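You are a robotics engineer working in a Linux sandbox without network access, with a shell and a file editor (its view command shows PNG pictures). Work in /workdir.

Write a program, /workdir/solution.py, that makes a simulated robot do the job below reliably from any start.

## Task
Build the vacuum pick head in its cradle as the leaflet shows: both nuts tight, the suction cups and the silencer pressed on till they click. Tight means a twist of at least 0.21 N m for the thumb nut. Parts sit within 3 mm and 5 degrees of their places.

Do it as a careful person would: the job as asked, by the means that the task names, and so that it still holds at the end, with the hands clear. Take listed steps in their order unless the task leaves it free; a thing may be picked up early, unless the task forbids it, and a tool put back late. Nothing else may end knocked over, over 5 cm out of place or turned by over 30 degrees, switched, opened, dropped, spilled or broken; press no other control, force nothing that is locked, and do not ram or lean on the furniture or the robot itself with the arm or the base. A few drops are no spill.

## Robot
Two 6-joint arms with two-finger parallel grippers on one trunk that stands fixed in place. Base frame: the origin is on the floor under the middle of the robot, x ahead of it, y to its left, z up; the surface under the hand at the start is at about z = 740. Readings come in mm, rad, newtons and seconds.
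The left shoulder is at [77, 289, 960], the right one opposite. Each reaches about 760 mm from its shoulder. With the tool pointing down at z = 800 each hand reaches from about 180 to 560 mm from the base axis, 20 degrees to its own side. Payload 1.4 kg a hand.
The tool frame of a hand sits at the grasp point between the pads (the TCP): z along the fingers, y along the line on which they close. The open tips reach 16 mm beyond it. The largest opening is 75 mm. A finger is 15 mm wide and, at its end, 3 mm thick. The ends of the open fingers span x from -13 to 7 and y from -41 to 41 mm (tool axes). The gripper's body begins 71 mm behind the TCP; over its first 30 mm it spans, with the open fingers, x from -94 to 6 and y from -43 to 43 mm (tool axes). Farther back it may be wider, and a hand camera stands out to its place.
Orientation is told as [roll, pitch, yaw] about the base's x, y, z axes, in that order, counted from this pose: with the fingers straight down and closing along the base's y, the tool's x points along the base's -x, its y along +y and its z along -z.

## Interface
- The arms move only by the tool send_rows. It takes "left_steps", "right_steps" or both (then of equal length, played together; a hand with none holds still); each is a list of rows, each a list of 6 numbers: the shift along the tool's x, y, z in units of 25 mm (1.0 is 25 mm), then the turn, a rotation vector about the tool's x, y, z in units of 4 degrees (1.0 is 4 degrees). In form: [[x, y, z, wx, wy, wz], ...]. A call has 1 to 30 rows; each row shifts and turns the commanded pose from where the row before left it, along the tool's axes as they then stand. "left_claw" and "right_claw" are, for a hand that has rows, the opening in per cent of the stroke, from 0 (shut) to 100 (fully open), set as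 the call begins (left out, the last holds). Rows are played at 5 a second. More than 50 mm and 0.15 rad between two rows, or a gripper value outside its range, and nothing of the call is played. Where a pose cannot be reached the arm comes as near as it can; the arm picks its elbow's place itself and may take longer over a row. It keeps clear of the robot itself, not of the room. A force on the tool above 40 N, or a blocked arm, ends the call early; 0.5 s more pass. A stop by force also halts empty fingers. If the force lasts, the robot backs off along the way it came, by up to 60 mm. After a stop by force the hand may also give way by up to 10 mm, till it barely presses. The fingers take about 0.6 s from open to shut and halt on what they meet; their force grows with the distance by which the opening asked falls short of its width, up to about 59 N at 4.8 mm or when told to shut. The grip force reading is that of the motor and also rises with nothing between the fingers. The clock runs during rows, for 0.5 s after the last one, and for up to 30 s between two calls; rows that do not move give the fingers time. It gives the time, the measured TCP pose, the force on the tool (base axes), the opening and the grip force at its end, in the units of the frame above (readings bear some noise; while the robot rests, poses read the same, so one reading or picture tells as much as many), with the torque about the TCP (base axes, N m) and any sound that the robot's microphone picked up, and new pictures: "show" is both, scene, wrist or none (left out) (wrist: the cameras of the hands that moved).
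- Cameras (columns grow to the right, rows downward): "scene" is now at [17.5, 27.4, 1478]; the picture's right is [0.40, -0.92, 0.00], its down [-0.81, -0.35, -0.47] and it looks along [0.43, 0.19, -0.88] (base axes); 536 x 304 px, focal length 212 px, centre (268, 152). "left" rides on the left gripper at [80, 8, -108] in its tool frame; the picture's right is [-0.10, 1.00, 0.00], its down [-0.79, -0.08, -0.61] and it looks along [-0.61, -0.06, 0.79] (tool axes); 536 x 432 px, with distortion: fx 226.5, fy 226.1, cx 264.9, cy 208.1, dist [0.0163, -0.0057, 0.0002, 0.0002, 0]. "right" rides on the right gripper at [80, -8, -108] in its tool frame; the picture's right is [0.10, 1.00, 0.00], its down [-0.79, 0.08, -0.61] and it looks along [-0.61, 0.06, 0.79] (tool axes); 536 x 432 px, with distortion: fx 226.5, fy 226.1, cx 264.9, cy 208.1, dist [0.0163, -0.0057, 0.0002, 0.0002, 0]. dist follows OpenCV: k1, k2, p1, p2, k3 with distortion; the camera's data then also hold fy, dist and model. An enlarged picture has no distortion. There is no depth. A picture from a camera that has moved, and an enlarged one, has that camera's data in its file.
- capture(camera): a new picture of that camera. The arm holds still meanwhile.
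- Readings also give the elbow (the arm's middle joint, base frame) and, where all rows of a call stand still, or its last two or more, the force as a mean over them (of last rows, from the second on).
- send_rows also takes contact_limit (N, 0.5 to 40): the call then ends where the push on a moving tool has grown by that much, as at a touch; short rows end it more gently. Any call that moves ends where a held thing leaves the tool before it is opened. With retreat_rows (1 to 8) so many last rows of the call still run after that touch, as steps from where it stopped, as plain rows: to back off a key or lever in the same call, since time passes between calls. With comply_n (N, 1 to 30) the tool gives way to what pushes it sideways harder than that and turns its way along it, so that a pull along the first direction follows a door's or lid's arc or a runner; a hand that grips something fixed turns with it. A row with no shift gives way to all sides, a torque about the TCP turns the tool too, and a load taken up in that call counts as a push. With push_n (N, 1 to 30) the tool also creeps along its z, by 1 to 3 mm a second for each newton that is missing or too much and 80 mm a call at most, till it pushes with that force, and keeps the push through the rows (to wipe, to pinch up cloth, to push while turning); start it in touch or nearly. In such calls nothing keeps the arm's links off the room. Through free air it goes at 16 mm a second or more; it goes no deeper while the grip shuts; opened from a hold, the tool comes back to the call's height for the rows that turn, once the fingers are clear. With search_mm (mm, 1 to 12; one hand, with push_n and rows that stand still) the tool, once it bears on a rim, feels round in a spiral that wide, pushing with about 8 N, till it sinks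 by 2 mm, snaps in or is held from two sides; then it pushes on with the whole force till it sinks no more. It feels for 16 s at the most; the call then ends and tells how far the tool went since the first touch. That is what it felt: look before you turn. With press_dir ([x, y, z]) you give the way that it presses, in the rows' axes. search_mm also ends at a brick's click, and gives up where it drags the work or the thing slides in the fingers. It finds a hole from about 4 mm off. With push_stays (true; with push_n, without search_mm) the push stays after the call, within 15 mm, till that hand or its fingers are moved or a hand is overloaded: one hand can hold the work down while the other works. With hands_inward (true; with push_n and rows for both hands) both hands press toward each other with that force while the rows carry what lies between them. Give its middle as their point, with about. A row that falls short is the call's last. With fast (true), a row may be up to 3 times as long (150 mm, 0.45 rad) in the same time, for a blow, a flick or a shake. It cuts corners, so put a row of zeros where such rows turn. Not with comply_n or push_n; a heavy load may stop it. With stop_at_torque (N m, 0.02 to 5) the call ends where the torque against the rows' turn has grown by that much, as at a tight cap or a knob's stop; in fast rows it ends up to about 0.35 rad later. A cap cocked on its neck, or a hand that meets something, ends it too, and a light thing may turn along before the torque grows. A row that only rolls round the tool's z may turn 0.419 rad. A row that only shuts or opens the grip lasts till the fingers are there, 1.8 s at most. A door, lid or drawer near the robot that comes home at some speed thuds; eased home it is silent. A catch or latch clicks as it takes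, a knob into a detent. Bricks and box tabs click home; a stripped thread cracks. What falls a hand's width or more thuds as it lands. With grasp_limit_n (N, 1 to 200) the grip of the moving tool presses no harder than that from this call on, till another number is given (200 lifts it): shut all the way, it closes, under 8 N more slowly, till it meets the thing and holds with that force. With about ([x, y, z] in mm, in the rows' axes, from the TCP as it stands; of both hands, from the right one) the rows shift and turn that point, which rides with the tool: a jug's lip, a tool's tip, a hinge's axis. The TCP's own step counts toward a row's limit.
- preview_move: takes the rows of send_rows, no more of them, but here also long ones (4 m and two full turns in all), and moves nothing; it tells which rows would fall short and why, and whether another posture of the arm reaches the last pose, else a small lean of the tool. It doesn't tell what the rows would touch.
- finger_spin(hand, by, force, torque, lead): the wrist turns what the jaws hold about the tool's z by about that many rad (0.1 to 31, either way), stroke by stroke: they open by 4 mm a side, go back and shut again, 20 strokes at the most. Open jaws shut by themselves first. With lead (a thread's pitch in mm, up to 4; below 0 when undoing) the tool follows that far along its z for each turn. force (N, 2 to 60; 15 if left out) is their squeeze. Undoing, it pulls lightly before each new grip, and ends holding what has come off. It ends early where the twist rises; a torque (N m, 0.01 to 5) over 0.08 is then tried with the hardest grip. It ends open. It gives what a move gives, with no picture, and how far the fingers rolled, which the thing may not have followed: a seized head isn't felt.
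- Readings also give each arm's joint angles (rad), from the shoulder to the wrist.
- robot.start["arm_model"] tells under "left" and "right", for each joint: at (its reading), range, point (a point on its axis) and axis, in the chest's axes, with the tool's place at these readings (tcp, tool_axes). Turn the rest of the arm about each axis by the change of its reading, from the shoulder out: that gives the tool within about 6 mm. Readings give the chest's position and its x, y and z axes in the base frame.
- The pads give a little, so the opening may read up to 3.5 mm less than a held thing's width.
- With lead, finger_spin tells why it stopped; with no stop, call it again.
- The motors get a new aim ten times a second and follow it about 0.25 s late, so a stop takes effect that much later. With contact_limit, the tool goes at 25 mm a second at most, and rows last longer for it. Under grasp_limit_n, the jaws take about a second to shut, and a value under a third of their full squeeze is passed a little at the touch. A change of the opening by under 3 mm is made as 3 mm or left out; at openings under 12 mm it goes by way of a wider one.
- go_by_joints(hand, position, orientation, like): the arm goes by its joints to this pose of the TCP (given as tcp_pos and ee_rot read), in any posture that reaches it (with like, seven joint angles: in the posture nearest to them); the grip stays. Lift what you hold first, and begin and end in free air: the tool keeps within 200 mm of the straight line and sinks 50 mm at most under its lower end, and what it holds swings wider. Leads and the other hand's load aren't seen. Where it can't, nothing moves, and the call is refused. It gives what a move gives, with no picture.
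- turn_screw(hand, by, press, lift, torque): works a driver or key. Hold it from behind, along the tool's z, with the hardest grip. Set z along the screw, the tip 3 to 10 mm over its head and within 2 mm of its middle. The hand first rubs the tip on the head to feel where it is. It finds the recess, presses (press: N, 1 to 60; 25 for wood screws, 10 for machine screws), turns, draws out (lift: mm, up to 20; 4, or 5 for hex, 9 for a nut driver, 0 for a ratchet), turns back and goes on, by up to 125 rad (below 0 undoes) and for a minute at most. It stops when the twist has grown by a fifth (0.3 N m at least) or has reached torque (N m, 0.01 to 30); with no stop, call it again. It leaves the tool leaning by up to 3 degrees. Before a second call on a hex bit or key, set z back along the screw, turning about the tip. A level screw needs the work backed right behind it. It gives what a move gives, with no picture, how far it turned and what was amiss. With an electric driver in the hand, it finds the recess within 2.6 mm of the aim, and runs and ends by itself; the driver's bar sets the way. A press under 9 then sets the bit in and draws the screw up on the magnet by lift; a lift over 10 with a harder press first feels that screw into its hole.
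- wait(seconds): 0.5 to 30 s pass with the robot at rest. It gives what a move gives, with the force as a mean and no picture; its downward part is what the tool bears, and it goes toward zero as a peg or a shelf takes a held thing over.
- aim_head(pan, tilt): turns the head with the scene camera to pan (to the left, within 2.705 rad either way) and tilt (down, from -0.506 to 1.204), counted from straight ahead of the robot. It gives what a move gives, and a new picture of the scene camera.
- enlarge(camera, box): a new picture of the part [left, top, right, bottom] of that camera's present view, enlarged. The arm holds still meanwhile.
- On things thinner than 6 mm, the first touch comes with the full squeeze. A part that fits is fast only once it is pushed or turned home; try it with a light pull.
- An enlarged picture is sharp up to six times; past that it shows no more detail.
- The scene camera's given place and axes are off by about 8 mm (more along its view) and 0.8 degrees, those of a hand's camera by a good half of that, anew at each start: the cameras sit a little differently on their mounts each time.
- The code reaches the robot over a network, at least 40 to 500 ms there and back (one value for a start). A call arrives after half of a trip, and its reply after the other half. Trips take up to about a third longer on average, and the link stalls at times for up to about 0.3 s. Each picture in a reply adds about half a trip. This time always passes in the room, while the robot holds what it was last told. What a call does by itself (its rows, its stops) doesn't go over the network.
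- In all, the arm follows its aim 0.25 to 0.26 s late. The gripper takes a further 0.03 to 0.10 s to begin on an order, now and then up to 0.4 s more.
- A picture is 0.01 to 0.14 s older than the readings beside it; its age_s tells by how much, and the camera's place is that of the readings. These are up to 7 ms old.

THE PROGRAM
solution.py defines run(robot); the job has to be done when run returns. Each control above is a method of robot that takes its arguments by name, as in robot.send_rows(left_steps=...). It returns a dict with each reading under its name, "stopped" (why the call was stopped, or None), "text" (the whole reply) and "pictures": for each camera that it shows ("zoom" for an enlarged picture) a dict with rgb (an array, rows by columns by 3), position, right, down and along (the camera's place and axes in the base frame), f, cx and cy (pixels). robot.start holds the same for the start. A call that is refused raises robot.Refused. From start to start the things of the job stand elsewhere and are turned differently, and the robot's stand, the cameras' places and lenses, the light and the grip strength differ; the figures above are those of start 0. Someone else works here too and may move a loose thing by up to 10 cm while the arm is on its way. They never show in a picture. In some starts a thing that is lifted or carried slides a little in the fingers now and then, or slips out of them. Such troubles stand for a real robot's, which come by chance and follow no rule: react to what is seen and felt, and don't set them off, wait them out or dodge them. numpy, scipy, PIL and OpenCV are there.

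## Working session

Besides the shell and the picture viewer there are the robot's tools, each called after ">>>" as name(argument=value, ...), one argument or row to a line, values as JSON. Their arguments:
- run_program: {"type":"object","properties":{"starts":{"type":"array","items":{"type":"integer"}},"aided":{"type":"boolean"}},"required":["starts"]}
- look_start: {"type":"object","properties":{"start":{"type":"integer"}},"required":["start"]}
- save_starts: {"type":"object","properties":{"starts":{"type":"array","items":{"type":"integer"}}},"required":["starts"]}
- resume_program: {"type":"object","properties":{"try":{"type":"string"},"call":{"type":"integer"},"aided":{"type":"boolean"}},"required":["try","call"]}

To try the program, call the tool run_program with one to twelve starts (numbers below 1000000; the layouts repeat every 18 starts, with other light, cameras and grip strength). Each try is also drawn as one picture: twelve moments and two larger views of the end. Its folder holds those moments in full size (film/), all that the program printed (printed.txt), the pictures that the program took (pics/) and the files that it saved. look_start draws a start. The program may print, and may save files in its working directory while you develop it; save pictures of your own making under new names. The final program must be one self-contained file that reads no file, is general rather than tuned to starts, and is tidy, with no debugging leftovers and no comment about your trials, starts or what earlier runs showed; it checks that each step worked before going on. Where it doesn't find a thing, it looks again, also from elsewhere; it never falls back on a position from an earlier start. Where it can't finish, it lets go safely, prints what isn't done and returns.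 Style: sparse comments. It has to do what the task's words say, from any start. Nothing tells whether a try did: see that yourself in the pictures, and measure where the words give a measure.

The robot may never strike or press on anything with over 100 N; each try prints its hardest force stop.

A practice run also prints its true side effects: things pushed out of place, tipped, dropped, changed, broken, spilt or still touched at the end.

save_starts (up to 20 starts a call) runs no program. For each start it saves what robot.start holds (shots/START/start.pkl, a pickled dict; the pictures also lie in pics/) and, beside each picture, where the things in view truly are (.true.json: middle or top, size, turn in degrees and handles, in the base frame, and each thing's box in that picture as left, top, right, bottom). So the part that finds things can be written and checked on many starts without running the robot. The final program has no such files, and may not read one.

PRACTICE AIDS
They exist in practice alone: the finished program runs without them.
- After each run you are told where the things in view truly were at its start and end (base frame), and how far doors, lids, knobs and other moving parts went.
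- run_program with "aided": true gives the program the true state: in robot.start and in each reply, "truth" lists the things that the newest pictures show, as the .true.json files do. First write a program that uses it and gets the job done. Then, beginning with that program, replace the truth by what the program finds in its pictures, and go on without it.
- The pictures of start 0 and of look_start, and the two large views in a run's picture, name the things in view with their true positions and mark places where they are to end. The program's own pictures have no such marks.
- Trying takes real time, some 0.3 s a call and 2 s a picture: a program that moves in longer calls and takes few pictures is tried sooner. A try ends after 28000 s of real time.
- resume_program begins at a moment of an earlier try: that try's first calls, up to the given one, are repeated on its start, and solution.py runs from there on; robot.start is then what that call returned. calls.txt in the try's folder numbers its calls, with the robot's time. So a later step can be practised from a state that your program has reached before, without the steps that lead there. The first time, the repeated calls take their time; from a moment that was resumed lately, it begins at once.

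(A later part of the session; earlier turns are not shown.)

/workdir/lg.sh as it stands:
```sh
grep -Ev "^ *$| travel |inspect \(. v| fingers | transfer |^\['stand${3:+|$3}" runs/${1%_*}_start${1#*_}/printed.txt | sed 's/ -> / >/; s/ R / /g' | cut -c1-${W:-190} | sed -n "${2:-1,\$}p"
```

```bash
cd /workdir && cat src/g_find.py src/h_hand.py
```

```text
# ---------------------------------------------------------------- taking stock

HEAD_POSES = (0.0, 1.1), (0.15, 1.02), (-0.1, 1.17), (0.05, 1.1)


class Stock(Bench):
    AREA = (np.array([130.0, -430.0]), np.array([790.0, 720.0]))

    def spare(self, kind):
        return [t for t in self.all(kind) if t not in self.built]

    def missing(self, kind):
        return SMALL.get(kind, 1) - len(self.all(kind))

    def scenery(self):
        return self.blockers() + self.all("mat")

    def overview(self):
        """The whole bench from above."""
        tiles = [self.from_above(P + lattice([-95, 95], [-185, 185], [0]), 4) for P in lattice([285, 480, 675], [-225, 145, 515], [MAT])]
        return stitch(self.head, tiles, (170, -560), (900, 760))

    def gather(self, view, area, kinds, trust=True):
        """Puts the missing parts that show clearly on the map, and returns the doubtful ones."""
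        doubtful = []
        for group in ([k for k in kinds if k in HUES], [k for k in kinds if k not in HUES]):
            found = [f for k in group if self.missing(k) for f in find_small(view, k, self.scenery(), area, self.missing(k))]
            for score, thing in distinct(view, found):
                if trust and thing.upright and score > 0.38 and self.missing(thing.kind):
                    self.things.append(thing)
                elif score > 0.12:
                    doubtful.append(thing)
        return doubtful

    def examine(self, arm, guesses, done):
        """Takes a close look at the guesses in view, and returns the others."""
        rest = []
        for guess in guesses:
            view = arm.anchored(arm.lens, *arm.pose())
            sight = unit(view.p - guess.middle)
            P = guess.middle + 25 * sight + lattice([-12, 0, 12], [-12, 0, 12], [0])
            known = [t for t in done if t.kind == guess.kind] + self.all(*SMALL)
            if len(unhidden(view, P, self.blockers())) < 8 or view.scale(guess.p) < 0.6:
                rest.append(guess)
            elif self.missing(guess.kind) and all(norm(np.cross(t.middle - guess.middle, sight)) > 11 for t in known):
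                done.append(guess)
                score, thing = identify(arm.close_up(guess.middle, 42), guess, self.scenery())
                self.things += [thing] * bool(score > 0.22)
        return rest

    def lookouts(self, P):
        """Postures (arm, joints) from which a hand's camera overlooks the bench, and which of the points each one shows."""
        x, y, yaw, pitch = lattice(range(250, 560, 60), range(-330, 600, 75), np.arange(-2, 3) * 0.8, [0, 0.25, 0.5]).T
        p, postures, shown = np.c_[x, y, 0 * x + 905], [], []
        for arm in self.arms:
            R = about(UP, heading(p - arm.kin.base) + yaw) @ about(EY, -pitch) @ DOWNWARD
            q = arm.kin.joints(p, R)
            i = np.flatnonzero((arm.kin.margin(q) > 0.22) & (np.abs(q[:, 0] - 0.25) < 0.8))
            for k in i[self.clearance(BODY_SKIN, p[i], R[i]) > 25]:
                view = arm.anchored(arm.lens, p[k], R[k])
                clear = np.isin(np.arange(len(P)), unhidden(view, P, self.all("stand", "basket", "cradle", "manifold")))
                postures.append((arm, q[k]))
                shown.append(clear & view.shows(P, 25) & (view.project(P)[:, 1] < 170) & (norm(P - view.p) < 340))
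        return postures, np.array(shown)

    def scan(self, arm, q, wanted, guesses):
        self.use(arm)
        self.travel(arm, arm.solve(*arm.kin.pose(q)), STROKE)
        self.locate(arm)
        done = []
        guesses = self.examine(arm, guesses, done)
        for left in (148, 0, 296):
            if wanted():
                view = arm.view(self.robot.enlarge(camera=arm.side, box=[left, 0, left + 240, 194])["pictures"]["zoom"])
                P = view.at_height(lattice(*zip((0, 0), view.size)), MAT)[:, :2].clip(*self.AREA)
                self.examine(arm, self.gather(view, (P.min(0), P.max(0)), wanted(), False)[:4], done)
        return guesses

    def seek(self, wanted, guesses, near=None, looks=14):
        """Scans the likeliest parts of the bench with the hands' cameras, as long as any kind of part is wanted."""
        if not wanted():
            return
        P = lattice(*[np.arange(a, b, 20) for a, b in zip(*self.AREA)], [MAT + 15])
        odds = np.where(ground(P, self.things, 55) > TABLE, 1, 0.15) * np.where(P[:, 1] < self.built[0].p[1], 1, 0.4)
        odds[unhidden(self.head, P - 12 * EX, self.all("stand"))] /= 4
        for weight, p in [(15 * 0.7 ** k, t.middle) for k, t in enumerate(guesses)] + [(10, near)] * (near is not None):
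            odds += weight * np.exp(-(norm(flat(P - p)) / 30) ** 2)
        postures, shown = self.lookouts(P)
        fresh = self.chance.uniform(0.85, 1, len(postures)) / [1 + 0.2 * q[5] ** 2 + (q[0] - 0.2) ** 2 for _, q in postures]
        for _ in range(looks):
            k = (shown @ odds * fresh).argmax()
            try:
                guesses = self.scan(*postures[k], wanted, guesses)
                odds[shown[k]] = np.minimum(odds[shown[k]] * 0.1, 0.6)
            except Failed as trouble:
                print(trouble)
            fresh *= [0.3 if norm(q - postures[k][1]) < 0.6 and arm is postures[k][0] else 1 for arm, q in postures]
            if not wanted():
                break

    def search(self, kind, near=None):
        """Finds a part anew: from above first, then with the hands' cameras."""
        view, count = self.review(), self.missing(kind)
        if kind in SMALL:
            self.seek(lambda: [kind] * (self.missing(kind) == count), self.gather(view, self.AREA, [kind], False), near)
        for pan, tilt in HEAD_POSES[1:] if kind in LONG else ():
            thing = find_long(view, straight_edges(view), kind, self.things)
            if thing is not None:
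                self.things.append(thing)
                break
            view = self.turn_head(pan, tilt)
        if not self.spare(kind):
            raise Failed(f"no {kind} was found")

    def turn_head(self, pan, tilt):
        """Looks from elsewhere, and ties the new view to the map."""
        self.head = View(self.robot.aim_head(pan=pan, tilt=tilt)["pictures"]["scene"])
        view, marks = self.overview(), self.all("mat", "rack", *LONG)
        if marks:
            free = Freedom([view, self.head], marks[0].p, [20, 20, 20, 0.02, 0.02, 0.02])
            snap(view, marks, self.all("stand"), free, [36, 36, 0, 0, 0, 0.03], 4)
            refine([view], marks, self.all("stand"), [free], 8, 8)
        return view

    def review(self):
        """A new overview; if the cradle has been moved, the map follows it with what is built."""
        for arm in self.arms:
            self.park(arm)
        view, cradle = self.overview(), self.built[0]
        if fit_of(view, cradle, self.built) < 0.3:
            found = find_long(view, straight_edges(view), "cradle", [t for t in self.things if t not in self.built])
            if found is not None:
                way = found.R[:, 0] * np.sign(found.R[:, 0] @ cradle.R[:, 0])
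                move = (view.at_height(view.project(found.p), cradle.p[2]) - cradle.p,
                        about(UP, heading(way) - heading(cradle.R[:, 0])), cradle.p)
                for thing in self.built:
                    thing.move(*move)
        return view

    def survey(self):
        self.together([self.parked(arm) for arm in self.arms])
        for arm in self.arms:
            self.calibrate(arm)
        for pan, tilt in HEAD_POSES:
            view = self.turn_head(pan, tilt)
            self.things = find_fixtures(view, self.head)
            if not any(map(self.missing, LONG + ("mat", "leaflet"))):
                break
        if self.missing("cradle"):
            raise Failed("the cradle was not found")
        self.built = self.all("cradle")
        self.seek(lambda: list(filter(self.missing, SMALL)), self.gather(view, self.AREA, SMALL), looks=6)


# ---------------------------------------------------------------- handling parts

# the pinch's height on the part and depth along the fingers, the part's width there, the squeeze (N)
GRIPS = {"bar": (18, 8, 30, 200), "manifold": (14, 8, 44, 200), "plate": (4.5, 12.5, 44, 200),
         "filter": (7.7, 13.9, 14, 15), "stem": (30, 8, 10, 200), "cartridge": (32, 10, 12, 40),
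         "nut": (11, 11, 30, 200), "silencer": (16, 8, 16, 45), "cup": (17, 8, 20, 32)}
# for grips across a part: the pinch's height, and the lean (degrees) from which the part rights itself
CROSSWISE = {"filter": (5, 22), "stem": (31, 3), "cartridge": (31, 4), "nut": (9.5, 20), "silencer": (15, 14), "cup": (15, 14)}
# for grips from behind a lying part: the pinch's height and the width there
ROOTS = {"stem": (19, 10), "cartridge": (11, 18)}
WEIGHTS = {"bar": 3.0, "manifold": 3.5, "plate": 1.5}
ANY_PITCH = [None, 0] + [s * a for a in (10, 20, 30, 40, 44, 48, 52, 56, 62, 75, 90, 102, 112, 120, 126, 131, 136) for s in (1, -1)]


class Grip:
    """A way to hold a part: by its sides, the fingers pitched (degrees) against its axis, or without a pitch by its ends."""

    def __init__(self, kind, pitch):
        height, self.depth, self.width, self.force = GRIPS[kind]
        self.pitch, lean = pitch, 0
        if pitch is None:
            self.width, self.depth, self.force = SHAPES[kind].hi[2], 11.5, 15
            height = self.width / 2
            self.taking = self.leaving = about(EX, np.pi / 2) @ about(EY, np.pi / 2) @ DOWNWARD
        else:
            if abs(pitch) > 35:
                height, lean = CROSSWISE[kind]
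                if abs(pitch) > 115:
                    height, self.width = ROOTS.get(kind, (height, self.width))
                bite = min(5.5, 0.43 * self.width)
                self.depth = 16 - (bite - 5.6 * abs(np.cos(pitch * DEG))) / abs(np.sin(pitch * DEG))
            self.taking, self.leaving = (about(EY, -a * DEG) @ DOWNWARD for a in (pitch, pitch - np.sign(pitch) * lean))
        self.point = height * UP
        self.gap = self.width + 10 if abs(pitch or 0) > 70 else max(self.width, 2 * SHAPES[kind].hi[1] * (kind != "bar")) + 14

    def follow(self, Q):
        """Takes in how the part is truly turned in the hand."""
        self.taking, self.leaving = Q.T, Q.T @ self.taking.T @ self.leaving


class Handling(Stock):
    caution = 0.5

    def stances(self, arm, thing, grip, leaving=False, ignore=None, barely=False):
        """Costs and poses of the hand for all the sides from which it could take the thing, or leave it here."""
        step = 180 if thing.kind in LONG else 10 if thing.upright else 5
        azimuths = heading(thing.R[2]) * (thing.kind in SMALL) + np.arange(0, 360, step) * DEG
        R = thing.R @ about(UP, azimuths) @ (grip.leaving if leaving else grip.taking)
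        p = thing.world(grip.point) - grip.depth * R[:, :, 2] + 2 * leaving * UP
        cost = np.full(len(p), np.inf)
        i = np.flatnonzero((R[:, 2, 2] < -0.45) & (np.abs(R[:, 2, 1]) < 0.4) & (norm(flat(p - arm.kin.base)) < 720))
        if len(i):
            q = arm.solve(p[i], R[i])
            above = q + arm.kin.joints(p[i] + self.lift(thing) * UP, R[i]) - arm.kin.joints(p[i], R[i])
            margin = arm.kin.margin(np.array([q, above]), 0.2 + 0.4 * max(self.caution, 0) * (not barely)).min(0)
            effort = (12 * np.maximum(0.25 - margin, 0) + 0.25 * q[:, 5] ** 2 + 0.5 * (q[:, 4] - np.pi / 2) ** 2
                      + 4 * np.abs(R[i, 2, 1]) + 8 * (1 + R[i, 2, 2]))
            cost[i] = np.where(margin < 0.04 * (not barely), np.inf, effort)
        i = np.flatnonzero(np.isfinite(cost))
        if len(i):
            points = hand_skin(grip.width + 9 if leaving else grip.gap)
            need = np.clip(0.06 * norm((points - grip.depth * UP)[:, ::2]), 1.2, 8)
            P = points @ R[i].transpose(0, 2, 1) + p[i, None]
            P[:, points[:, 2] > 6, 2] += 3.5 * (not thing.upright)   # beside a lying part the fingertips may rest on the mat
            d = self.distance(P.reshape(-1, 3), [thing, ignore, arm.held], 20)
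            room = (d.reshape(len(i), -1) / need).min(1)
            cost[i] += np.where(room < (-1 if barely else self.caution), np.inf, 0.8 * np.maximum(2.5 - room, 0) ** 2)
        i = np.flatnonzero(np.isfinite(cost))
        if len(i) and thing.kind in SMALL:
            eyes = np.repeat(p[i] + 45 * UP + R[i] @ arm.mount[0], 6, 0)
            P = np.tile(thing.middle + np.kron([[1], [-1]], [20 * EX, 12 * EY, 0.4 * thing.height * thing.axis]), (len(i), 1))
            screens = [t for t in self.things if t.kind == "stand" or not leaving and t is not thing and norm(t.p - thing.p) < 200]
            cost[i] += 12 * np.any([t.shape.hides(t.local(P), t.local(eyes)) for t in screens], 0).reshape(-1, 6).mean(1)
        return cost, p, R

    def stance(self, *arguments):
        cost, p, R = self.stances(*arguments)
        k = cost.argmin()
        return cost[k], p[k], R[k]

    def transfer(self, thing, goals, pitches):
        """The cheapest (cost, arm, grip, goal) to bring a thing to one of the goals."""
        best = np.inf, None, None, None
        takes = [(self.stance(arm, thing, grip)[0] + 3 * (grip.pitch is None), arm, grip)
                 for arm in self.arms for grip in (Grip(thing.kind, pitch) for pitch in pitches)]
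        for cost, arm, grip in sorted(takes, key=lambda take: take[0]):
            for goal in goals:
                if cost + 0.5 < best[0]:
                    total = cost + self.stance(arm, goal, grip, True, thing)[0]
                    if total < best[0]:
                        best = total, arm, grip, goal
        return best

    def lift(self, thing):
        return 55 if thing.kind in LONG else 35

    def look(self, arm, thing):
        """Fits a thing on the bench to a close picture, and tells whether it is there."""
        if thing.kind in LONG:
            view = arm.picture()
            for tilt, reach in ((0.004, 6), (0.04, 15)):
                free = Freedom([thing], thing.middle, [4, 4, reach / 3, tilt, tilt, 0.03], thing.R)
                snap(view, [thing], self.blockers(), free, [reach, reach, 0, 0, 0, reach / 200], 1.5)
                if refine([view], [thing], self.blockers(), [free], 4, 6) > 0.66:
                    return True
            return False
        view, blockers = arm.close_up(thing.corners, 12), [t for t in self.blockers() if t is not thing]
        twins = [thing.copy() for _ in range(3)]
        for twin, reach in zip(twins, (0, 4, 11)):
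            free = loose(twin, rise=1.0 if thing.kind == "stem" else 2.0)
            snap(view, [twin], blockers, free, [reach, reach, 0, 0, 0, 0.15 * (not thing.upright)], 1.0)
            refine([view], [twin], blockers, [free], 1.5 if reach else 3, 5)
        best = max(twins, key=lambda t: t.match + fit_of(view, t, blockers))
        if best.match > 0.6:
            thing.p, thing.R, thing.match = best.p, best.R, best.match
        return best.match > 0.6

    def slip(self, arm, share=1.0):
        p, R = arm.pose()
        return Freedom([arm.held], p + 10 * R[:, 2], share * np.array([1.5, 0.5, 1.5, 0.01, 0.08, 0.01]), R)

    def inspect(self, arm):
        """Fits the held thing to a close picture."""
        thing = arm.held
        view = arm.picture() if thing.kind in LONG else arm.close_up(thing.corners, 8)
        self.refit(arm, view)
        arm.hold(thing)
        arm.way.follow(arm.grip[1])

    def refit(self, arm, view):
        """Follows a thing that has slid or turned in the fingers."""
        thing, blockers = arm.held, hand_parts(*arm.pose(), arm.gap) + self.built
        if refine([view], [thing], blockers, [self.slip(arm)], 2.5, 5) < 0.72:
            before = thing.match, thing.p, thing.R
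            arm.carry()
            free = self.slip(arm)
            snap(view, [thing], blockers, free, [7, 0, 7, 0, 0.15 if thing.kind in LONG else 0.45, 0], 1.0)
            if refine([view], [thing], blockers, [free], 1.5, 5) < max(before[0] + 0.15, 0.66):
                thing.match, thing.p, thing.R = before

    def aim(self, arm, thing, grip, p, R):
        """Corrects the hand's pose for a grip by a look at the thing."""
        before = thing.copy()
        if not self.look(arm, thing):
            raise Failed(f"the {thing.kind} is not where it was")
        Q = thing.R @ before.R.T if thing.kind in LONG else swing(before.axis, thing.axis)
        if abs(before.axis[2]) < 0.2:
            Q = about(UP, heading(thing.axis) - heading(before.axis))
        return thing.world(grip.point) + Q @ (p - before.world(grip.point)), Q @ R

    def pick(self, arm, thing, grip):
        self.use(arm)
        self.last, lift = thing, self.lift(thing)
        _, p, R = self.stance(arm, thing, grip)
        self.travel(arm, arm.solve(p + (lift + 10) * UP, R), grip.gap)
        self.locate(arm)
        p, R = self.aim(arm, thing, grip, p, R)
        arm.reach(p + (min(thing.corners[:, 2].max() - p[2], 12) + 21) * UP, R, 2.0, slack=3)
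        if thing.kind == "filter" and thing.upright:
            arm.reach(p + 4 * UP, R, tries=0)
            p, R = self.aim(arm, thing, grip, p, R)
        self.origin = thing.copy(), p, R
        arm.reach(p, R, 0.9 if thing.kind == "filter" else 1.2, 100 if thing.kind in LONG else 25, tries=4)
        arm.fingers(0, grip.force)
        if not grip.width - 4.5 < arm.gap < grip.width + 3:
            raise Failed(f"the {thing.kind} was missed")
        p, R = arm.pose()
        arm.hold(thing)
        offset, Q = arm.grip
        side = Q[:, 1] if thing.kind in LONG else Q[:, 2] if grip.pitch is None else unit(EY - Q[:, 2] * Q[1, 2])
        centred = swing(side * np.sign(side[1]), EY) @ Q
        arm.grip = (offset + Q @ grip.point) * [1, 0, 1] - centred @ grip.point, centred
        arm.load, arm.way = WEIGHTS.get(thing.kind, 0.0), grip
        arm.glide(arm.line(p + lift * UP, R, 10))
        self.inspect(arm)

    def hand_for(self, arm, goal, R=None):
        """The hand's pose near orientation R that gives the held thing this pose."""
        offset, Q = arm.grip
        R = arm.pose()[1] if R is None else R
        if goal.kind in LONG:
            R = max((goal.R @ about(UP, a) @ Q.T for a in (0, np.pi)), key=lambda S: (S * R).sum())
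        else:
            R = swing(R @ Q[:, 2], goal.axis) @ R
        return goal.p - R @ offset, R

    def delivery(self, arm, goal):
        """How the hand is best turned to leave the held thing at the goal."""
        cost, _, R = self.stance(arm, goal, arm.way, True, None, True)
        if cost == np.inf:
            raise Failed(f"the {goal.kind} sits askew in the fingers")
        return R

    def release(self, arm, rise=30, gap=None):
        arm.held, arm.load = None, 0.0
        arm.relax()
        arm.fingers(max(gap or 0, arm.gap + 11))
        p, R = arm.pose()
        arm.glide(arm.line(p + rise * UP, R, 10))

    def free_spots(self, arms):
        """Places on the mat with room around them, the handiest for these arms first."""
        P = lattice(np.arange(230, 520, 12.0), np.arange(-300, 600, 12.0), [MAT + 5])
        room = np.min([t.shape.distance(t.local(P)) for t in self.things if t.kind != "mat"], 0)
        far = np.max([norm(flat(P - arm.kin.base)) for arm in arms], 0)
        merit = np.minimum(room, 90) - 0.25 * np.maximum(far - 430, 0)
        usable, spots = (room > 26) & (far < 580) & (ground(P, self.things, -28) > TABLE), []
        for k in np.argsort(-merit):
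            if usable[k] and all(norm(P[k] - spot) > 50 for spot in spots):
                spots.append(P[k] - 5 * UP)
        return spots[:14]

    def lying(self, kind, spots, count):
        return [posed(kind, spot + SHAPES[kind].hi[1] * UP, about(UP, a) @ EX)
                for spot in spots for a in np.arange(count) * 2 * np.pi / count]

    def put_down(self, arm, place):
        thing, grip = arm.held, arm.way
        R = self.delivery(arm, place)
        pose = place.copy()
        pose.move(0, swing(place.axis, R @ grip.taking[2]), place.middle)
        pose.p[2] += place.corners[:, 2].min() - pose.corners[:, 2].min()
        p, R = self.hand_for(arm, pose, R)
        self.travel(arm, arm.solve(p + self.lift(thing) * UP, R), speed=0.7)
        self.locate(arm)
        self.inspect(arm)
        p, R = self.hand_for(arm, pose, R)
        arm.reach(p + 5 * UP, R, 2.5, tries=2)
        arm.play(arm.line(p - 1.5 * UP, R, 3))
        self.release(arm, 35)
        thing.p, thing.R = place.p, place.R
        if not self.look(arm, thing):
            raise Failed(f"the {thing.kind} did not stay as it was put down")

    def put_back(self, arm):
        """Puts the held thing where it came from or on a free spot, lying if it cannot be stood up."""
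        kind, (origin, p, R) = arm.held.kind, self.origin
        spots = self.free_spots([arm])[:8] if kind in SMALL else []
        places = [origin] + [Thing(kind, spot) for spot in spots] + self.lying(kind, spots[:3], 4)
        costs = [self.stance(arm, t, arm.way, True)[0] + 20 * (not t.upright) for t in places]
        if min(costs) < np.inf:
            return self.put_down(arm, places[np.argmin(costs)])
        self.travel(arm, arm.solve(p + self.lift(origin) * UP, R), speed=0.7)
        arm.play(arm.line(p + UP, R, 5))
        self.release(arm)

    def direct(self, thing, goal):
        """The best way to take an upright thing straight to its goal, with the fingers as steep as the goal allows."""
        steep = 10 if thing.kind in ("filter", "nut") else 20
        if thing.kind in LONG or all(self.stance(arm, goal, Grip(goal.kind, pitch), True)[0] > 6
                                     for arm in self.arms for pitch in (0, steep)):
            steep = 30
        return self.transfer(thing, [goal], range(-steep, steep + 1, 10))

    def next_move(self, thing, goal):
        """A move that brings a part nearer to standing where a hand can take it to its goal."""
        kind, shared = thing.kind, self.free_spots(self.arms)
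        spots = shared + [spot for arm in self.arms for spot in self.free_spots([arm])[:6]]
        standing = [Thing(kind, spot) for spot in spots]
        handy = list(islice((t for t in standing if self.direct(t, goal)[0] < np.inf), 8))
        if thing.upright:
            return self.transfer(thing, handy, ANY_PITCH)
        if kind == "filter":
            either = min(thing, posed(kind, thing.middle, -thing.axis), key=lambda t: self.transfer(t, handy, ANY_PITCH)[0])
            thing.p, thing.R = either.p, either.R
        raisable = (t for t in self.lying(kind, spots[::-1], 12) if self.transfer(t, standing, (-44, -48, -52, 56, 62))[0] < 12)
        central = self.lying(kind, [spot for spot in shared[:3] if norm(spot - thing.middle) > 120], 6)
        for places in (handy, standing, islice(raisable, 16), central):
            plan = self.transfer(thing, list(places), ANY_PITCH)
            if plan[1]:
                break
        return plan

    def fetch(self, goal):
        """Ends with a part for this goal upright in a hand, and returns that arm."""
        self.caution = 0.5
        for _ in range(7):
            if not self.spare(goal.kind):
                self.search(goal.kind)
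            parts = sorted(self.spare(goal.kind), key=lambda t: (not t.upright, norm(t.p - goal.p)))
            for thing in parts:
                _, arm, grip, _ = self.direct(thing, goal) if thing.upright else (None,) * 4
                if arm:
                    self.pick(arm, thing, grip)
                    return arm
            for thing in parts if goal.kind in SMALL else []:
                _, arm, grip, place = self.next_move(thing, goal)
                if arm:
                    self.pick(arm, thing, grip)
                    self.put_down(arm, place)
                    break
            else:
                if self.caution < 0:
                    break
                self.caution = 0.1 if self.caution > 0.1 else -0.8
        self.last = parts[0]
        raise Failed(f"the {goal.kind} cannot be taken from where it is")
```

```bash
cd /workdir && cat src/i_job.py
```

```text
# ---------------------------------------------------------------- the assembly

# part, places along the cradle, height when seated, height at which it first meets the work, the part that guides it
STEPS = (("bar", [0], 16, 22, "cradle"), ("manifold", [0], 38, 88, "bar"), ("filter", PORTS, 40.5, 62, "manifold"),
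         ("stem", PORTS, 50.5, 62, "manifold"), ("cartridge", [0], 40.5, 62, "manifold"), ("plate", [0], 62, 88, "bar"),
         ("nut", STUDS, 70, 88, "bar"), ("silencer", [0], 79, 87.5, "cartridge"), ("cup", PORTS, 91, 99.5, "stem"))
ZERO = np.zeros(3)
TIGHT = 0.36   # N m beyond the twist that is read while the nut runs free


class Job(Handling):
    work_seen = None

    def guide(self, goal):
        kind = next(step[4] for step in STEPS if step[0] == goal.kind)
        return min((t for t in self.work_seen if t.kind == kind), key=lambda t: norm(flat(t.p - goal.p)))

    def play_of_work(self, goal, play):
        """How the parts of the work may be off, against the tip of the one that guides the next part."""
        guide = self.guide(goal)
        freedoms = [on_plane(t, play + 0.3 * (t.kind == "cradle"), play / 150) for t in self.work_seen if t is not guide]
        if guide.kind in SMALL:
            freedoms.append(Freedom([guide], guide.world(guide.height * UP), [FIXED] * 3 + [play / 40] * 2 + [FIXED]))
        return freedoms

    def register(self, goal):
        """Sees from above just how the work lies, before a long part hides it; the map and the goal follow."""
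        parts, guide = self.work_seen, self.guide(goal)
        before, blockers = guide.copy(), [t for t in self.blockers() if t not in self.built]
        view = self.from_above(np.vstack([t.corners for t in parts]), 12)
        layers = [Freedom(parts[k:], guide.p, [play, play, FIXED, FIXED, FIXED, play / 120])
                  for k, play in zip(range(len(parts)), (4, 0.8, 0.4))]
        snap(view, parts, blockers, layers[0], [6, 6, 0, 0, 0, 0.03], 0.9)
        if refine([view], parts, blockers, layers, 1.5, 5) < 0.5:
            raise Failed("the work was not seen")
        for thing in self.built + [goal]:
            thing.move(guide.p - before.p, guide.R @ before.R.T, before.p)

    def sight(self, arm, goal, first=False, rigid=False):
        """Sees the held thing together with the work, and so where the one stands to the other."""
        thing, parts, hand = arm.held, self.work_seen + [arm.held], hand_parts(*arm.pose(), arm.gap)
        blockers = hand + self.all("stand")
        if thing.kind in LONG:
            views = [arm.close_up(hand[2].world(lattice([-140, 85], [-45, 45], [10, 50])), 5)]
            self.refit(arm, views[0])
            if thing.kind == "plate":
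                views.append(arm.close_up(hand[2].world([[0, 0, 12], [80, 0, 12]]), 6))
            free = Freedom(views + [thing] + hand, hand[2].p, [4, 4, 3, 0.006, 0.01, 0.01], goal.R)
            refine(views, parts, blockers, [free, self.slip(arm)], 3.0, 4)
            views.append(self.from_above(np.vstack([t.corners for t in parts]), 4))
            snap(views[-1], [thing], blockers, free, [12 if first else 4, 0, 8 if first else 4, 0, 0.03, 0], 0.8)
            play = [Freedom(views[-1:], goal.p, [0.3, 0.3, FIXED, FIXED, FIXED, 0.002])]
        else:
            views = [arm.close_up(np.vstack([thing.corners, goal.p]), 16)]
            if not rigid:
                self.refit(arm, views[0])
            free = Freedom(views + [thing] + hand, hand[2].p, [1.5, 1.5, 1.0, 0.003, 0.003, 0.005], goal.R)
            play = self.play_of_work(goal, 0.5 if first else 0.12)
        seen = refine(views, parts, blockers, [free, self.slip(arm, 0.02 if rigid else 1.0)] + play, 3.0 if rigid else 2.0, 6)
        arm.grip = hand[2].local(thing.p), hand[2].R.T @ thing.R
        if seen > 0.5:
            arm.learn(hand[2], free.doubt)
        arm.carry()
        return seen

    def check(self, arm, thing, goal, rise=0):
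        """Sees how high above its seat a part that was let go sits on the work; None if it is not there."""
        view = self.locate(arm) if thing.kind in LONG else arm.close_up(np.vstack([thing.corners, goal.p]), 18)
        hand = hand_parts(*arm.pose(), arm.gap)
        free = Freedom([view] + hand, hand[2].p, [1.5, 1.5, 1.0, 0.003, 0.003, 0.005])
        seat = Freedom([thing], thing.p, [0.3, 0.3, 4, 0.005, 0.005, 0.003])
        if rise:
            snap(view, [thing], self.work_seen + hand, seat, [0, 0, rise, 0, 0, 0], 0.8)
        if refine([view], self.work_seen + [thing], hand, [free, seat] + self.play_of_work(goal, 0.12), 2.5, 6) > 0.5:
            arm.learn(hand[2], free.doubt)
        off = goal.local(thing.p)
        thing.p, thing.R = goal.p + max(off[2], 0) * UP, goal.R
        return off[2] if thing.match > 0.5 and norm(flat(off)) < 3 else None

    def bring(self, arm, goal, height):
        self.work_seen = [t.copy() for t in self.built if t.kind != "filter"]
        if goal.kind in LONG:
            self.register(goal)
        p, R = self.hand_for(arm, goal, self.delivery(arm, goal))
        self.travel(arm, arm.solve(p + height * UP, R), speed=0.7)
        self.locate(arm)
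        if self.sight(arm, goal, True) < 0.45:
            raise Failed("the work was not seen")

    def ends(self, thing, goal):
        """How far the ends of a thing are from their places, in the goal's axes."""
        ends = np.array([[-118, 0, 0], [118, 0, 0]]) * (thing.kind in LONG)
        return goal.local(thing.world(ends)) - ends * np.sign(thing.R[:, 0] @ goal.R[:, 0])

    def miss(self, thing, goal):
        return norm(flat(self.ends(thing, goal))).max()

    def hover(self, arm, goal, shift, lean=ZERO, tolerance=1.0):
        """Holds the thing off its goal by a shift and a lean (degrees) in the goal's axes."""
        target = goal.copy()
        target.move(goal.R @ shift, turn(goal.R @ lean * DEG), goal.p)
        for _ in range(3):
            arm.reach(*self.hand_for(arm, target), tolerance, 100 if goal.kind in LONG else 25, 4, 3, slack=4)
            self.sight(arm, goal)
            if self.miss(arm.held, target) < 1.5 * tolerance:
                break

    def work(self, arm, goal, steps):
        """Leads the held thing through steps in touch: a shift, a turn (degrees) and a force each, in the goal's axes."""
        p, R = self.hand_for(arm, goal)
        shift, spin, force = np.array(steps, float).transpose(1, 0, 2) @ goal.R.T
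        Q = turn(spin * DEG)
        q = arm.solve(goal.p + shift + Q @ (p - goal.p), Q @ R)
        arm.play(arm.leading(q) + arm.strain(q, force))
        return goal.local(arm.held.p)[2]

    def back_off(self, arm, height):
        arm.relax()
        p, R = arm.pose()
        arm.play(arm.line(p + height * UP, R, 4))

    def lay_bar(self, arm, goal):
        """Dips one corner of the bar into its pocket, slides it against the walls and lays the bar flat."""
        for x, y in ((1, 1), (-1, -1), (1, -1), (-1, 1)):
            lean = np.array([-6 * y, 0.6 * x, 0])
            self.hover(arm, goal, np.array([-3 * x, -4.5 * y, 12]), lean, 1.4)
            self.work(arm, goal, [([-3 * x, -4.5 * y, z], lean, -push * UP) for z, push in ((8, 0), (5, 0), (3, 0), (3, 1))]
                      + [([x, -4.5 * y, 3], lean, [x * f, 0, -1.5]) for f in (0.5, 1.5, 2.5)]
                      + [([x, -0.5 * y, 3], lean, [x * (3 - f), y * f, -1.5]) for f in (0.5, 1.3, 2)]
                      + [([0, y, 1], 0.4 * lean, [x / 2, 1.5 * y, -3]), (ZERO, ZERO, [0, y / 2, -4]), (ZERO, ZERO, -4 * UP)])
            self.sight(arm, goal)
            if goal.local(arm.held.p)[2] < 1.5 and self.miss(arm.held, goal) < 2.5:
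                return
            self.back_off(arm, 10)
        raise Failed("the bar would not go into its pockets")

    def twist_in(self, bias, depth, long):
        """Steps that press a part on the rim and twist it to and fro."""
        twists = [2.2, 0, -2.2, 0, 3, 0, -3, 0, 1, 0] if long else [5, 0, -5, 0, 3, 0]
        return [(bias + [1.5 * np.sin(k * 0.7) * long, 0, depth - 4], a * UP, -min(0.5 + 0.5 * k, 2.5) * UP)
                for k, a in enumerate(twists)]

    def straight_in(self, arm, goal, bias, depth):
        self.hover(arm, goal, bias + (depth + (6 if goal.kind in LONG else 4)) * UP)
        return [(bias + (depth + z) * UP, ZERO, ZERO) for z in (1.5, -1, -3.5)]

    def rolled_in(self, arm, goal, bias, depth):
        """Rolled about its long axis, the plate takes the loose stems by their barbs and leads them into its holes."""
        p, R = self.hand_for(arm, goal)
        Q = about(goal.R[:, 0], np.array([20, -20]) * DEG)
        p, R = goal.p + depth * UP + Q @ (p - goal.p), Q @ R
        room = np.minimum(60 * arm.kin.margin(arm.solve(p, R)), self.clearance(BODY_SKIN, p, R, [arm.held]))
        side = 1 if room[0] > room[1] else -1
        self.hover(arm, goal, bias + (depth + 19) * UP, 20 * side * EX, 1.3)
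        way = (0, 14, 20), (0, 11, 20), (0.5, 8.5, 20), (1.5, 6.5, 20), (2, 4.5, 20), (2, 2.5, 20), (2, 0.5, 20), \
              (2, -1, 18), (1.7, -2, 15), (1.3, -2, 12), (1, -2, 9), (0.6, -2, 6), (0.3, -2, 3), (0, -3, 0)
        return [(bias + [0, -side * y, depth + z], side * roll * EX, ZERO) for y, z, roll in way]

    def enter(self, arm, goal, depth):
        """Sets the held thing on the rim and twists it in; lifts it and lines it up anew where it stays out."""
        long, bias, sunk = goal.kind in LONG, ZERO, depth - min(3, depth / 2)
        for n in range(8):
            steps = (self.rolled_in if goal.kind == "plate" and n % 2 else self.straight_in)(arm, goal, bias, depth)
            left = self.work(arm, goal, steps + self.twist_in(bias, depth, long))
            if self.clicked(arm) or left < sunk - 2 and goal.kind in ("stem", "cartridge", "nut"):
                return
            unloaded = arm.samples, arm.weights
            self.sight(arm, goal, rigid=goal.kind == "filter")
            off, height = goal.local(arm.held.p), self.ends(arm.held, goal)[:, 2].max()
            if height < sunk and norm(flat(off)) < 3 or goal.kind == "filter" and height < depth - 1.2 and norm(flat(off)) < 1.3:
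                return
            arm.samples, arm.weights = unloaded
            # on the rim its height is known, and with it the error along the line of sight
            line = (arm.anchored(arm.lens, *arm.pose()).p - arm.held.p) @ goal.R
            error = line / line[2] * np.clip(off[2] - depth, -2, 2) * (not long)
            bias = flat(np.clip(0.7 * error + 0.5 * (bias - off), -2, 2))
            self.back_off(arm, 7 if long else 5)
        raise Failed(f"the {goal.kind} would not go in")

    def gauge(self, arm, goal):
        """Sees how high the held thing stands over its seat; a small part is taken to be in its hole if it looks so."""
        twin = Thing(goal.kind, goal.p + max(goal.local(arm.held.p)[2], 5) * UP, goal.R)
        height = self.check(arm, twin, goal, 8) if goal.kind in SMALL else None
        if height is None:
            self.sight(arm, goal)
        else:
            arm.held.p = flat(arm.held.p) + (goal.p[2] + height) * UP
            arm.hold(arm.held)
        return goal.local(arm.held.p)[2]

    def feed(self, arm, goal):
        """Feeds the held thing down to its seat, and rocks it where it jams."""
        stalls, enough = 0, 2.2 if goal.kind in LONG else 3.0
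        for _ in range(14):
            before = left = goal.local(arm.held.p)[2]
            if before > 1:
                rock = [(before * UP, way * (1 + stalls), ZERO) for way in (EY, EX, -EY, -EX, EY / 2)] * (stalls > 0)
                heights = np.linspace(before, max(-2, before - 16), 5)
                push = [(heights[-1] * UP, ZERO, -(3 + stalls) * UP)] * int(heights[-1] < 0)
                left = self.work(arm, goal, rock + [(z * UP, ZERO, ZERO) for z in heights] + push)
            if (left < enough or before - left < 10) and self.gauge(arm, goal) < enough:
                return
            stalls = min(stalls + 1, 3) if before - left < 10 else 0
        raise Failed(f"the {goal.kind} jammed")

    def clicked(self, arm):
        return "snap" in arm.heard or "click" in arm.heard

    def press(self, arm, goal, depth):
        for _ in range(3):
            self.enter(arm, goal, depth)
            for forces in ((4, 6, 8), (12, 15, 18), (20, 22), (25, 28)):
                z = goal.local(arm.held.p)[2]
                if not -4 < z < depth - 4 and forces[0] > 10:
                    break
                self.work(arm, goal, [(z * UP, ZERO, -f * UP) for f in forces])
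                if self.clicked(arm):
                    return
            self.back_off(arm, depth + 4)
        raise Failed(f"the {goal.kind} did not click")

    def sweep(self, arm, nut, goal):
        """Poses of the hand, clockwise, for the longest stroke that it can make on a nut."""
        best = [], []
        for pitch in (0, 10, 20, -10, 30):
            cost, p, R = self.stances(arm, goal, Grip("nut", pitch), False, nut)
            p = p + 1.5 * R[:, :, 0] - UP
            good = np.isfinite(cost) & (arm.kin.margin(arm.solve(p, R)) > 0.11)
            for first in range(36):
                run = (first - np.arange(22)) % 36
                run = run[np.cumprod(good[run]) > 0]
                if len(run) > len(best[0]):
                    best = p[run], R[run]
            if len(best[0]) > 11:
                break
        if len(best[0]) < 4:
            raise Failed("there is no room to turn the nut")
        i = np.unique(np.r_[0, 1:len(best[0]) - 1:2, len(best[0]) - 2, len(best[0]) - 1])
        return best[0][i], best[1][i]

    def tighten(self, arm, nut, goal):
        """Runs the nut down in strokes with a light grip till it seats, then turns it to its torque."""
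        p, R = self.sweep(arm, nut, goal)
        for k in (-1, len(p) // 2, 0):
            self.travel(arm, arm.solve(p[k] + 30 * UP, R[k]), 46)
            self.locate(arm)
            self.check(arm, nut, goal, 9)
        running = [0.1]
        for stroke in range(int(130 / (0.33 * len(p))) + 5):
            arm.reach(p[0], R[0], 2.0, tries=2)
            height = self.check(arm, nut, goal, 3 if stroke else 9)
            if height is None:
                raise Failed("the nut is not on its stud")
            arm.fingers(0, 15)
            arm.play(arm.leading(arm.solve(p[1:], R[1:])), fast=True, stop_at_torque=0.17)
            at, turned_ = arm.pose()
            k = (R * turned_).sum((1, 2)).argmax()
            seated = arm.stopped or arm.twist > np.median(running) + 0.12 or norm(flat(at - p[k])) > 6
            running += [max(arm.twist, 0.06)] * (not arm.stopped)
            print('   stroke', stroke, short(height), arm.twist, arm.gap, k, short(at - p[k]), short(arm.force), now(), extra_text()[:90])
            arm.fingers(46)
            arch = 5 * np.sin(np.linspace(0, 3, k + 1))[:, None] * UP
            arm.glide(arm.leading(arm.solve(p[k::-1] + arch, R[k::-1])), fast=True)
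            if seated and height < 3.5 and self.torque(arm, p, R, np.median(running) + TIGHT):
                return
        raise Failed("the nut did not get tight")

    def torque(self, arm, p, R, twist):
        arm.reach(p[0], R[0], 1.5, tries=3)
        arm.fingers(0)
        start, way = arm.q, np.diff(arm.solve(p[:2], R[:2]), axis=0)[0] / (10 * DEG)
        angle = 0.0
        while angle < 0.5:
            angle += np.clip((twist + 0.1 - arm.twist) / 6, 0.02, 0.06)
            arm.play([start + angle * way] * 2)
            print('   torque', round(angle, 3), round((arm.q - start) @ way / (way @ way), 3), arm.twist, arm.gap, short(arm.force), extra_text()[:90])
            if arm.twist > twist:
                break
        tight = arm.twist > twist
        arm.relax()
        arm.fingers(46)
        return tight

    def drop_filter(self, arm, goal, depth):
        """The fingers cannot follow a filter into its hole: it is let go as deep as they allow."""
        rim = Thing("filter", goal.p + (depth - 3) * UP, goal.R)
        self.bring(arm, rim, 18)
        room = min(arm.held.local(f.corners)[:, 2].min() for f in hand_parts(*arm.pose(), arm.gap))
        if room < 2:
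            raise Failed("the filter is held too deep")
        rim.p = goal.p + (depth - room) * UP
        self.enter(arm, rim, room)

    def seated(self, arm, thing, goal):
        thing.p, thing.R = goal.p, goal.R
        if thing.kind == "filter":
            rim = goal.p + 21.5 * UP
            view = arm.close_up(rim, 22)
            spread = norm(view.at_height(view.pixels()[coloured(view, "filter")], rim[2]) - rim)
            print('   filter px', (spread < 9).sum() / view.scale(rim) ** 2, (spread > 9).sum() / view.scale(rim) ** 2)
            return ((spread > 10) & (spread < 26)).sum() < 15 * view.scale(rim) ** 2
        rise = 8 * (thing.kind in ("stem", "cartridge"))
        thing.p = goal.p + 0.6 * rise * UP
        height = self.check(arm, thing, goal, rise)
        return height is not None and -5 < height < 3.5

    def mount(self, goal, depth):
        """Fetches one part and puts it in its place."""
        kind = goal.kind
        self.left.heard = self.right.heard = ""
        arm = self.fetch(Thing(kind, goal.p + (depth - 3) * (kind == "filter") * UP, goal.R))
        if kind == "filter":
            self.drop_filter(arm, goal, depth)
        else:
            self.bring(arm, goal, depth + {"plate": 28, "stem": 14, "cartridge": 14}.get(kind, 22))
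        if kind == "bar":
            self.lay_bar(arm, goal)
        elif kind in ("cup", "silencer"):
            self.press(arm, goal, depth)
        elif kind == "nut":
            self.enter(arm, goal, depth)
        elif kind != "filter":
            if kind == "plate":
                self.hover(arm, goal, (depth + 17) * UP, tolerance=1.3)
            self.enter(arm, goal, depth)
            self.feed(arm, goal)
        self.release(arm, 20 if kind == "nut" else 30)
        return arm

    def finish(self, arm, thing, goal):
        if thing.kind == "nut":
            thing.p, thing.R = goal.p + 8 * UP, goal.R
            self.tighten(arm, thing, goal)
            self.release(arm)
        elif not self.seated(arm, thing, goal):
            raise Failed(f"the {thing.kind} does not sit in its place")
        thing.p, thing.R = goal.p, goal.R
        self.built.append(thing)
        self.last = None

    def stayed(self, arm, thing, goal):
        """Whether a part that left the fingers over its goal is there, and needs no new grip."""
        if self.work_seen is None or norm(flat(arm.pose()[0] - goal.p)) > 45 or thing.kind == "filter":
            return False
        self.locate(arm)
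        rise = 9 if thing.kind == "nut" else 2
        thing.p, thing.R = goal.p + (rise - 1) * UP, goal.R
        height = self.check(arm, thing, goal, rise)
        return height is not None and height < 2 * rise - 1 and (thing.kind not in ("cup", "silencer") or self.clicked(arm))

    def recover(self, goal):
        """Frees the hands after a mishap and finds the part anew; returns the arm that sees it at its goal, if one does."""
        lost = self.last
        for arm in self.arms:
            if arm.held is not None and arm.gap > 3 and not self.clicked(arm):
                self.back_off(arm, 60 if arm.held.kind in LONG else 35)
                self.put_back(arm)
                lost = None
            elif arm.pose()[0][2] < 900:
                self.release(arm, np.clip(885 - arm.pose()[0][2], 8, 45), lost and Grip(lost.kind, 0).gap)
                if lost in self.things and self.stayed(arm, lost, goal):
                    return arm
            arm.held, arm.load = None, 0.0
        if lost in self.things:
            self.things.remove(lost)
            self.search(lost.kind, lost.p)
        else:
            self.review()

    def let_go(self):
        for arm in self.arms:
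            try:
                if arm.held is not None or arm.pose()[0][2] < 870:
                    self.release(arm)
                self.park(arm)
            except Failed as trouble:
                print(trouble)

    def attempt(self, kind, place, depth):
        cradle, self.work_seen = self.built[0], None

        def goal():
            return Thing(kind, cradle.world(place), cradle.R)

        for n in range(8):
            try:
                arm = (n and self.recover(goal())) or self.mount(goal(), depth)
                return self.finish(arm, self.last, goal())
            except Failed as trouble:
                print(trouble)
        self.recover(goal())
        raise Failed(f"the {kind} could not be fitted")

    def build(self):
        todo = [(kind, [x, 0, z], rim - z) for kind, places, z, rim, _ in STEPS for x in places]
        try:
            self.survey()
            while todo:
                self.attempt(*todo[0])
                todo.pop(0)
        except Failed as trouble:
            print(f"Stopped, as {trouble}. Not done: {', '.join(step[0] for step in todo)}.")
        self.let_go()


def run(robot):
    Job(robot).build()
```

```bash
cd /workdir && cat dev.py show.py lr.sh rep.sh ed.py; ls runs | tail -12; ls runs/025_start78 runs/025_start78/pics | head -40
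```

```text
import glob,json,pickle,sys,time,os
from PIL import Image
for _f in sorted(glob.glob('/workdir/src/[a-z]_*.py')): exec(compile(open(_f).read(),_f,'exec'))
np.set_printoptions(suppress=True,linewidth=200,precision=3)
def picture(f):
    f=f[:-4] if f.endswith('.png') else f
    d=json.load(open(f+'.json'));d['rgb']=np.array(Image.open(f+'.png').convert('RGB'));return d
def load(f): return View(picture(f))
def rpy(r): return Rotation.from_euler('xyz',r).as_matrix()@DOWNWARD
def draw(view,things,blockers=(),k=1,spacing=4,col=(255,0,255)):
    im=cv2.resize(view.rgb,None,fx=k,fy=k,interpolation=cv2.INTER_CUBIC if k>=1 else cv2.INTER_AREA)
    if things:
      for u,v in view.project(outline(view,things,blockers,spacing/k)[0]): cv2.circle(im,(int(((u+.5)*k-.5)*16),int(((v+.5)*k-.5)*16)),7,col,-1,cv2.LINE_AA,4)
    return im
def grid(ims,cols,out='tmp/a.png'):
    h=max(i.shape[0] for i in ims);w=max(i.shape[1] for i in ims);W=np.zeros((h*((len(ims)+cols-1)//cols),w*cols,3),np.uint8)
    for k,i in enumerate(ims):W[k//cols*h:k//cols*h+i.shape[0],k%cols*w:k%cols*w+i.shape[1]]=i
    Image.fromarray(W).save(out)
def label(im,s):
    im=np.ascontiguousarray(im);cv2.putText(im,str(s),(4,16),0,0.55,(255,0,0),2);return im
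def truth(s):
    th={}
    for c in ['scene','left','right']:
        for t in json.load(open(f'shots/{s%18}/pics/000_{c}.true.json'))['things']: th[(t['name'],tuple(t['centre']))]=t
    return list(th.values())
NAMES={'build cradle':'cradle','carrier bar':'bar','vacuum manifold':'manifold','clamp plate':'plate','bronze filter':'filter','cup stem':'stem','venturi cartridge':'cartridge','suction cup':'cup','thumb nut':'nut','silencer':'silencer'}
def rundir(s): return sorted(glob.glob(f'runs/*_start{s}'))[-1]
def fitshape(kind,make,x,cases,iters=4,reach=0.8,free=None,prior=0.5,quiet=False):
    """cases: (views,things,blockers,freedom_maker). Joint fit of shape parameters with poses eliminated."""
    x=np.array(x,float);free=list(range(len(x))) if free is None else free
    for it in range(iters):
        S=make(x);Sd=[make(x+1e-4*np.eye(len(x))[k]) for k in free];SHAPES[kind]=S;n=len(free);A=np.eye(n)*prior;b=np.zeros(n);ms=[]
        for views,things,blockers,fr in cases:
            for t in things:t.shape=SHAPES[t.kind]
            F=fr() if callable(fr) else fr
            ms.append(refine(views,things,blockers,F,reach,2));Js=[];es=[]
            for v in views:
                for t in things:
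                    eye=t.local(v.p);P0,T=t.shape.edges(eye);P=t.world(P0);i=unhidden(v,P,list(things)+list(blockers));i=i[norm(T[i])>0]
                    if not len(i):continue
                    P=P[i];T=T[i]@t.R.T;uv,nn=normals(v,P,unit(T));sc=np.median(v.scale(P));L=max(2,reach*sc);s,g=nearest_edges(v,uv,nn,L)
                    G=np.stack([((v.project(P+0.01*e)-uv)*nn).sum(1)*100 for e in np.eye(3)],1);J=np.zeros((len(P),n))
                    if t.kind==kind:
                        for k,Sk in enumerate(Sd):
                            Q=Sk.edges(eye)[0]
                            if len(Q)==len(P0):J[:,k]=(((Q-P0)[i]@t.R.T)*G).sum(1)*1e4
                    J=np.hstack([J]+[((t in f.members)-(v in f.members))*np.c_[G,np.cross(P-f.centre,G)]@f.basis for f in F])
                    w=np.sqrt(g/(g+4)*(g>1.5)*np.minimum(1,norm(T)*sc/3))/(1+(s/(0.5*L))**2)/np.hypot(.6,.25*sc);Js.append(J*w[:,None]);es.append(s*w)
            if not Js:continue
            J=np.vstack(Js);e=np.concatenate(es);H=J.T@J;h=J.T@e;h[n:]-=np.concatenate([f.used for f in F]);K=H[:n,n:]@np.linalg.inv(H[n:,n:]+np.eye(len(h)-n))
            A+=H[:n,:n]-K@H[n:,:n];b+=h[:n]-K@h[n:]
        x[free]+=np.linalg.solve(A,b)
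    SHAPES[kind]=make(x)
    for c in cases:
        for t in c[1]:t.shape=SHAPES[t.kind]
    if not quiet:print(kind,x.round(2).tolist(),'sd',np.sqrt(np.diag(np.linalg.inv(A))).round(2),'match',np.round([np.min(ms),np.mean(ms)],2))
    return x
def mosaic_of(d):
    d=d+'/pics/';sc=sorted(glob.glob(d+'*_scene.png'))
    sc=[f for f in sc if all(os.path.exists(d+f"{int(f.split('/')[-1][:3])+k:03d}_zoom.png") for k in range(1,10))][0]
    n=int(sc.split('/')[-1][:3]);w=load(sc)
    return w,stitch(w,[load(d+f'{n+k:03d}_zoom') for k in range(1,10)],(170,-560),(900,760))
exec(open('/workdir/harness.py').read());np.set_printoptions(precision=3)
def runlog(d):
    L,S=pickle.load(open(d+'/log.pkl','rb'));return L,S
class Replay:
    class Refused(Exception):pass
    def __init__(s,d,L,n):s.d=d;s.L=L;s.n=n;s.views=[]
    def __getattr__(s,name):
        def call(**k):
            nm,_,r=s.L[s.n];assert nm==name,(s.n,nm,name);r=dict(r)
            r['pictures']={c:dict(p,rgb=np.array(Image.open(picfile(s.d,s.L,s.n)).convert('RGB'))) for c,p in r['pictures'].items()};s.n+=1;return r
        return call
def picfile(d,L,n):
    F=[f for f in sorted(glob.glob(d+'/pics/*.png'),key=lambda f:int(f.split('/')[-1].split('_')[0])) if '/000_' not in f]
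    return F[sum(len(l[2]['pictures']) for l in L[1:n] if isinstance(l[2],dict))]
def snapat(d,name,n,LS={}):
    if d not in LS:LS[d]=runlog(d)
    L,S=LS[d];r=Replay(d,L,n)
    return loads([s for s in S if s[0]==name and s[1]==n][-1][2],r)
def joints_log(d,side='left'):
    """[(n,name,t,rows(cmd joints),q)]"""
    L,S=runlog(d);s=int(d.split('start')[1]);st=None;out=[]
    nm,n0,_=S[0];a=getattr(snapat(d,nm,n0)[0],side);p,R=a.command;kin=a.kin
    for n in range(n0,len(L)):
        nm,k,r=L[n]
        if not isinstance(r,dict):continue
        C=[]
        for x in np.array(k.get(side+'_steps',[])):p,R=p+R@x[:3]*25,R@turn(x[3:]*4*DEG);C.append(kin.joints(p,R))
        if side+'_tcp_pos' in r:
            P=np.array(r[side+'_tcp_pos']),rpy(r[side+'_ee_rot'])
            if 'now the measured' in r['text'] and C:p,R=P
            out.append((n,nm,r['t'],np.array(C or [kin.joints(p,R)]),kin.joints(*P),len(C),r))
    return out
Dev=Job
"""show.py rundir n [n...]: re-run the vision step that began at call n, with overlay. n suffixed r: raw"""
from dev import *
d=glob.glob('runs/'+sys.argv[1].replace('_','_start'))[0];L,S=runlog(d);ims=[]
V=[];_v=Arm.view
def view(s,p):V.append(_v(s,p));return V[-1]
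Arm.view=view;K=float(os.environ.get("K",1));_f=Bench.from_above
def fa(s,*a):V.append(_f(s,*a));return V[-1]
Bench.from_above=fa
for a in sys.argv[2:]:
    n=int(a.strip("r"));V.clear()
    names=[s[0] for s in S if s[1]==n and s[0] in('locate','look','inspect','sight','check','verify')]
    if a.endswith('r') or not names:ims.append(label(np.array(Image.open(picfile(d,L,n)).convert('RGB')),n));continue
    b,args,k=snapat(d,names[-1],n);r=getattr(b,names[-1])(*args,**k);print(n,names[-1],short(args),short(r))
    T=[t for t in b.things if t.kind!="stand"];B=b.blockers()
    if names[-1] in('sight','check'):
        T=b.work_seen+[args[0].held if names[-1]=='sight' else args[1]];B=hand_parts(*args[0].pose(),args[0].gap)
        print('   work',[(t.kind,short(u.local(t.p)),short(np.degrees(heading(u.R.T@t.R[:,0])))) for t,u in zip(b.work_seen,[t for t in b.built if t.kind!='filter'])][:4])
    for v in V[int(os.environ.get("V",0)):]:ims.append(label(draw(v,T,B,k=K,spacing=6),n))
grid(ims,min(3 if K<1.3 else 2 if K<2.1 else 1,len(ims)) if len(ims)!=4 else 2)
# lr.sh run a b [exclude]
W=${W:-150} sh lg.sh $1 '1,9000' "examine|locate${4:+|$4}" | awk -F'[ -]+' -v a=$2 -v b=$3 '{n=($1==""?$2:$1); if(n+0>0)m=n+0} (m>=a&&m<=b)' | sed -E 's/^ *([0-9]+)-[0-9]+/\1/'
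for d in runs/$1_start*; do echo "== ${d#*start} $(grep '^real' $d/printed.txt)"; awk '/^ *[0-9]+-[0-9]+/{split($1,a,"-");n=a[2]} /^[a-zS]/&&!/^real/{printf "%s:%s; ",n,$0} /Error|Traceback/{print}' $d/printed.txt | sed 's/the //g' | cut -c1-900; echo; done
import re
def sub(f,a,b):
    f=[x for x in __import__('glob').glob('/workdir/src/*.py') if x.split('/')[-1][0]==f][0] if len(f)==1 else f
    s=open(f).read();assert s.count(a)==1,(f,a,s.count(a));open(f,'w').write(s.replace(a,b))
def fn(f,name,new):
    """replace def name (method or function) by new text"""
    f=[x for x in __import__('glob').glob('/workdir/src/*.py') if x.split('/')[-1][0]==f][0] if len(f)==1 else f
    s=open(f).read();m=list(re.finditer(r'^( *)def '+name+r'\(.*\n(?:(?:\1 +.*)?\n)*',s,re.M));assert len(m)==1,(name,len(m));m=m[0]
    body=m.group(0);tail=body[len(body.rstrip('\n')):]
    open(f,'w').write(s[:m.start()]+(new.strip('\n')+tail if new.strip() else '')+s[m.end():])
024_start69
024_start70
025_start73
025_start74
025_start75
025_start78
025_start80
025_start81
025_start83
025_start84
025_start86
025_start89
runs/025_start78:
calls.txt
film
film.png
log.pkl
pics
printed.txt
solution.py

runs/025_start78/pics:
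000_left.json
000_left.png
000_right.json
000_right.png
000_scene.json
000_scene.png
002_zoom.json
002_zoom.png
003_zoom.json
003_zoom.png
004_scene.json
004_scene.png
005_zoom.json
005_zoom.png
006_zoom.json
006_zoom.png
007_zoom.json
007_zoom.png
008_zoom.json
008_zoom.png
009_zoom.json
009_zoom.png
010_zoom.json
010_zoom.png
011_zoom.json
011_zoom.png
012_zoom.json
012_zoom.png
013_zoom.json
013_zoom.png
```

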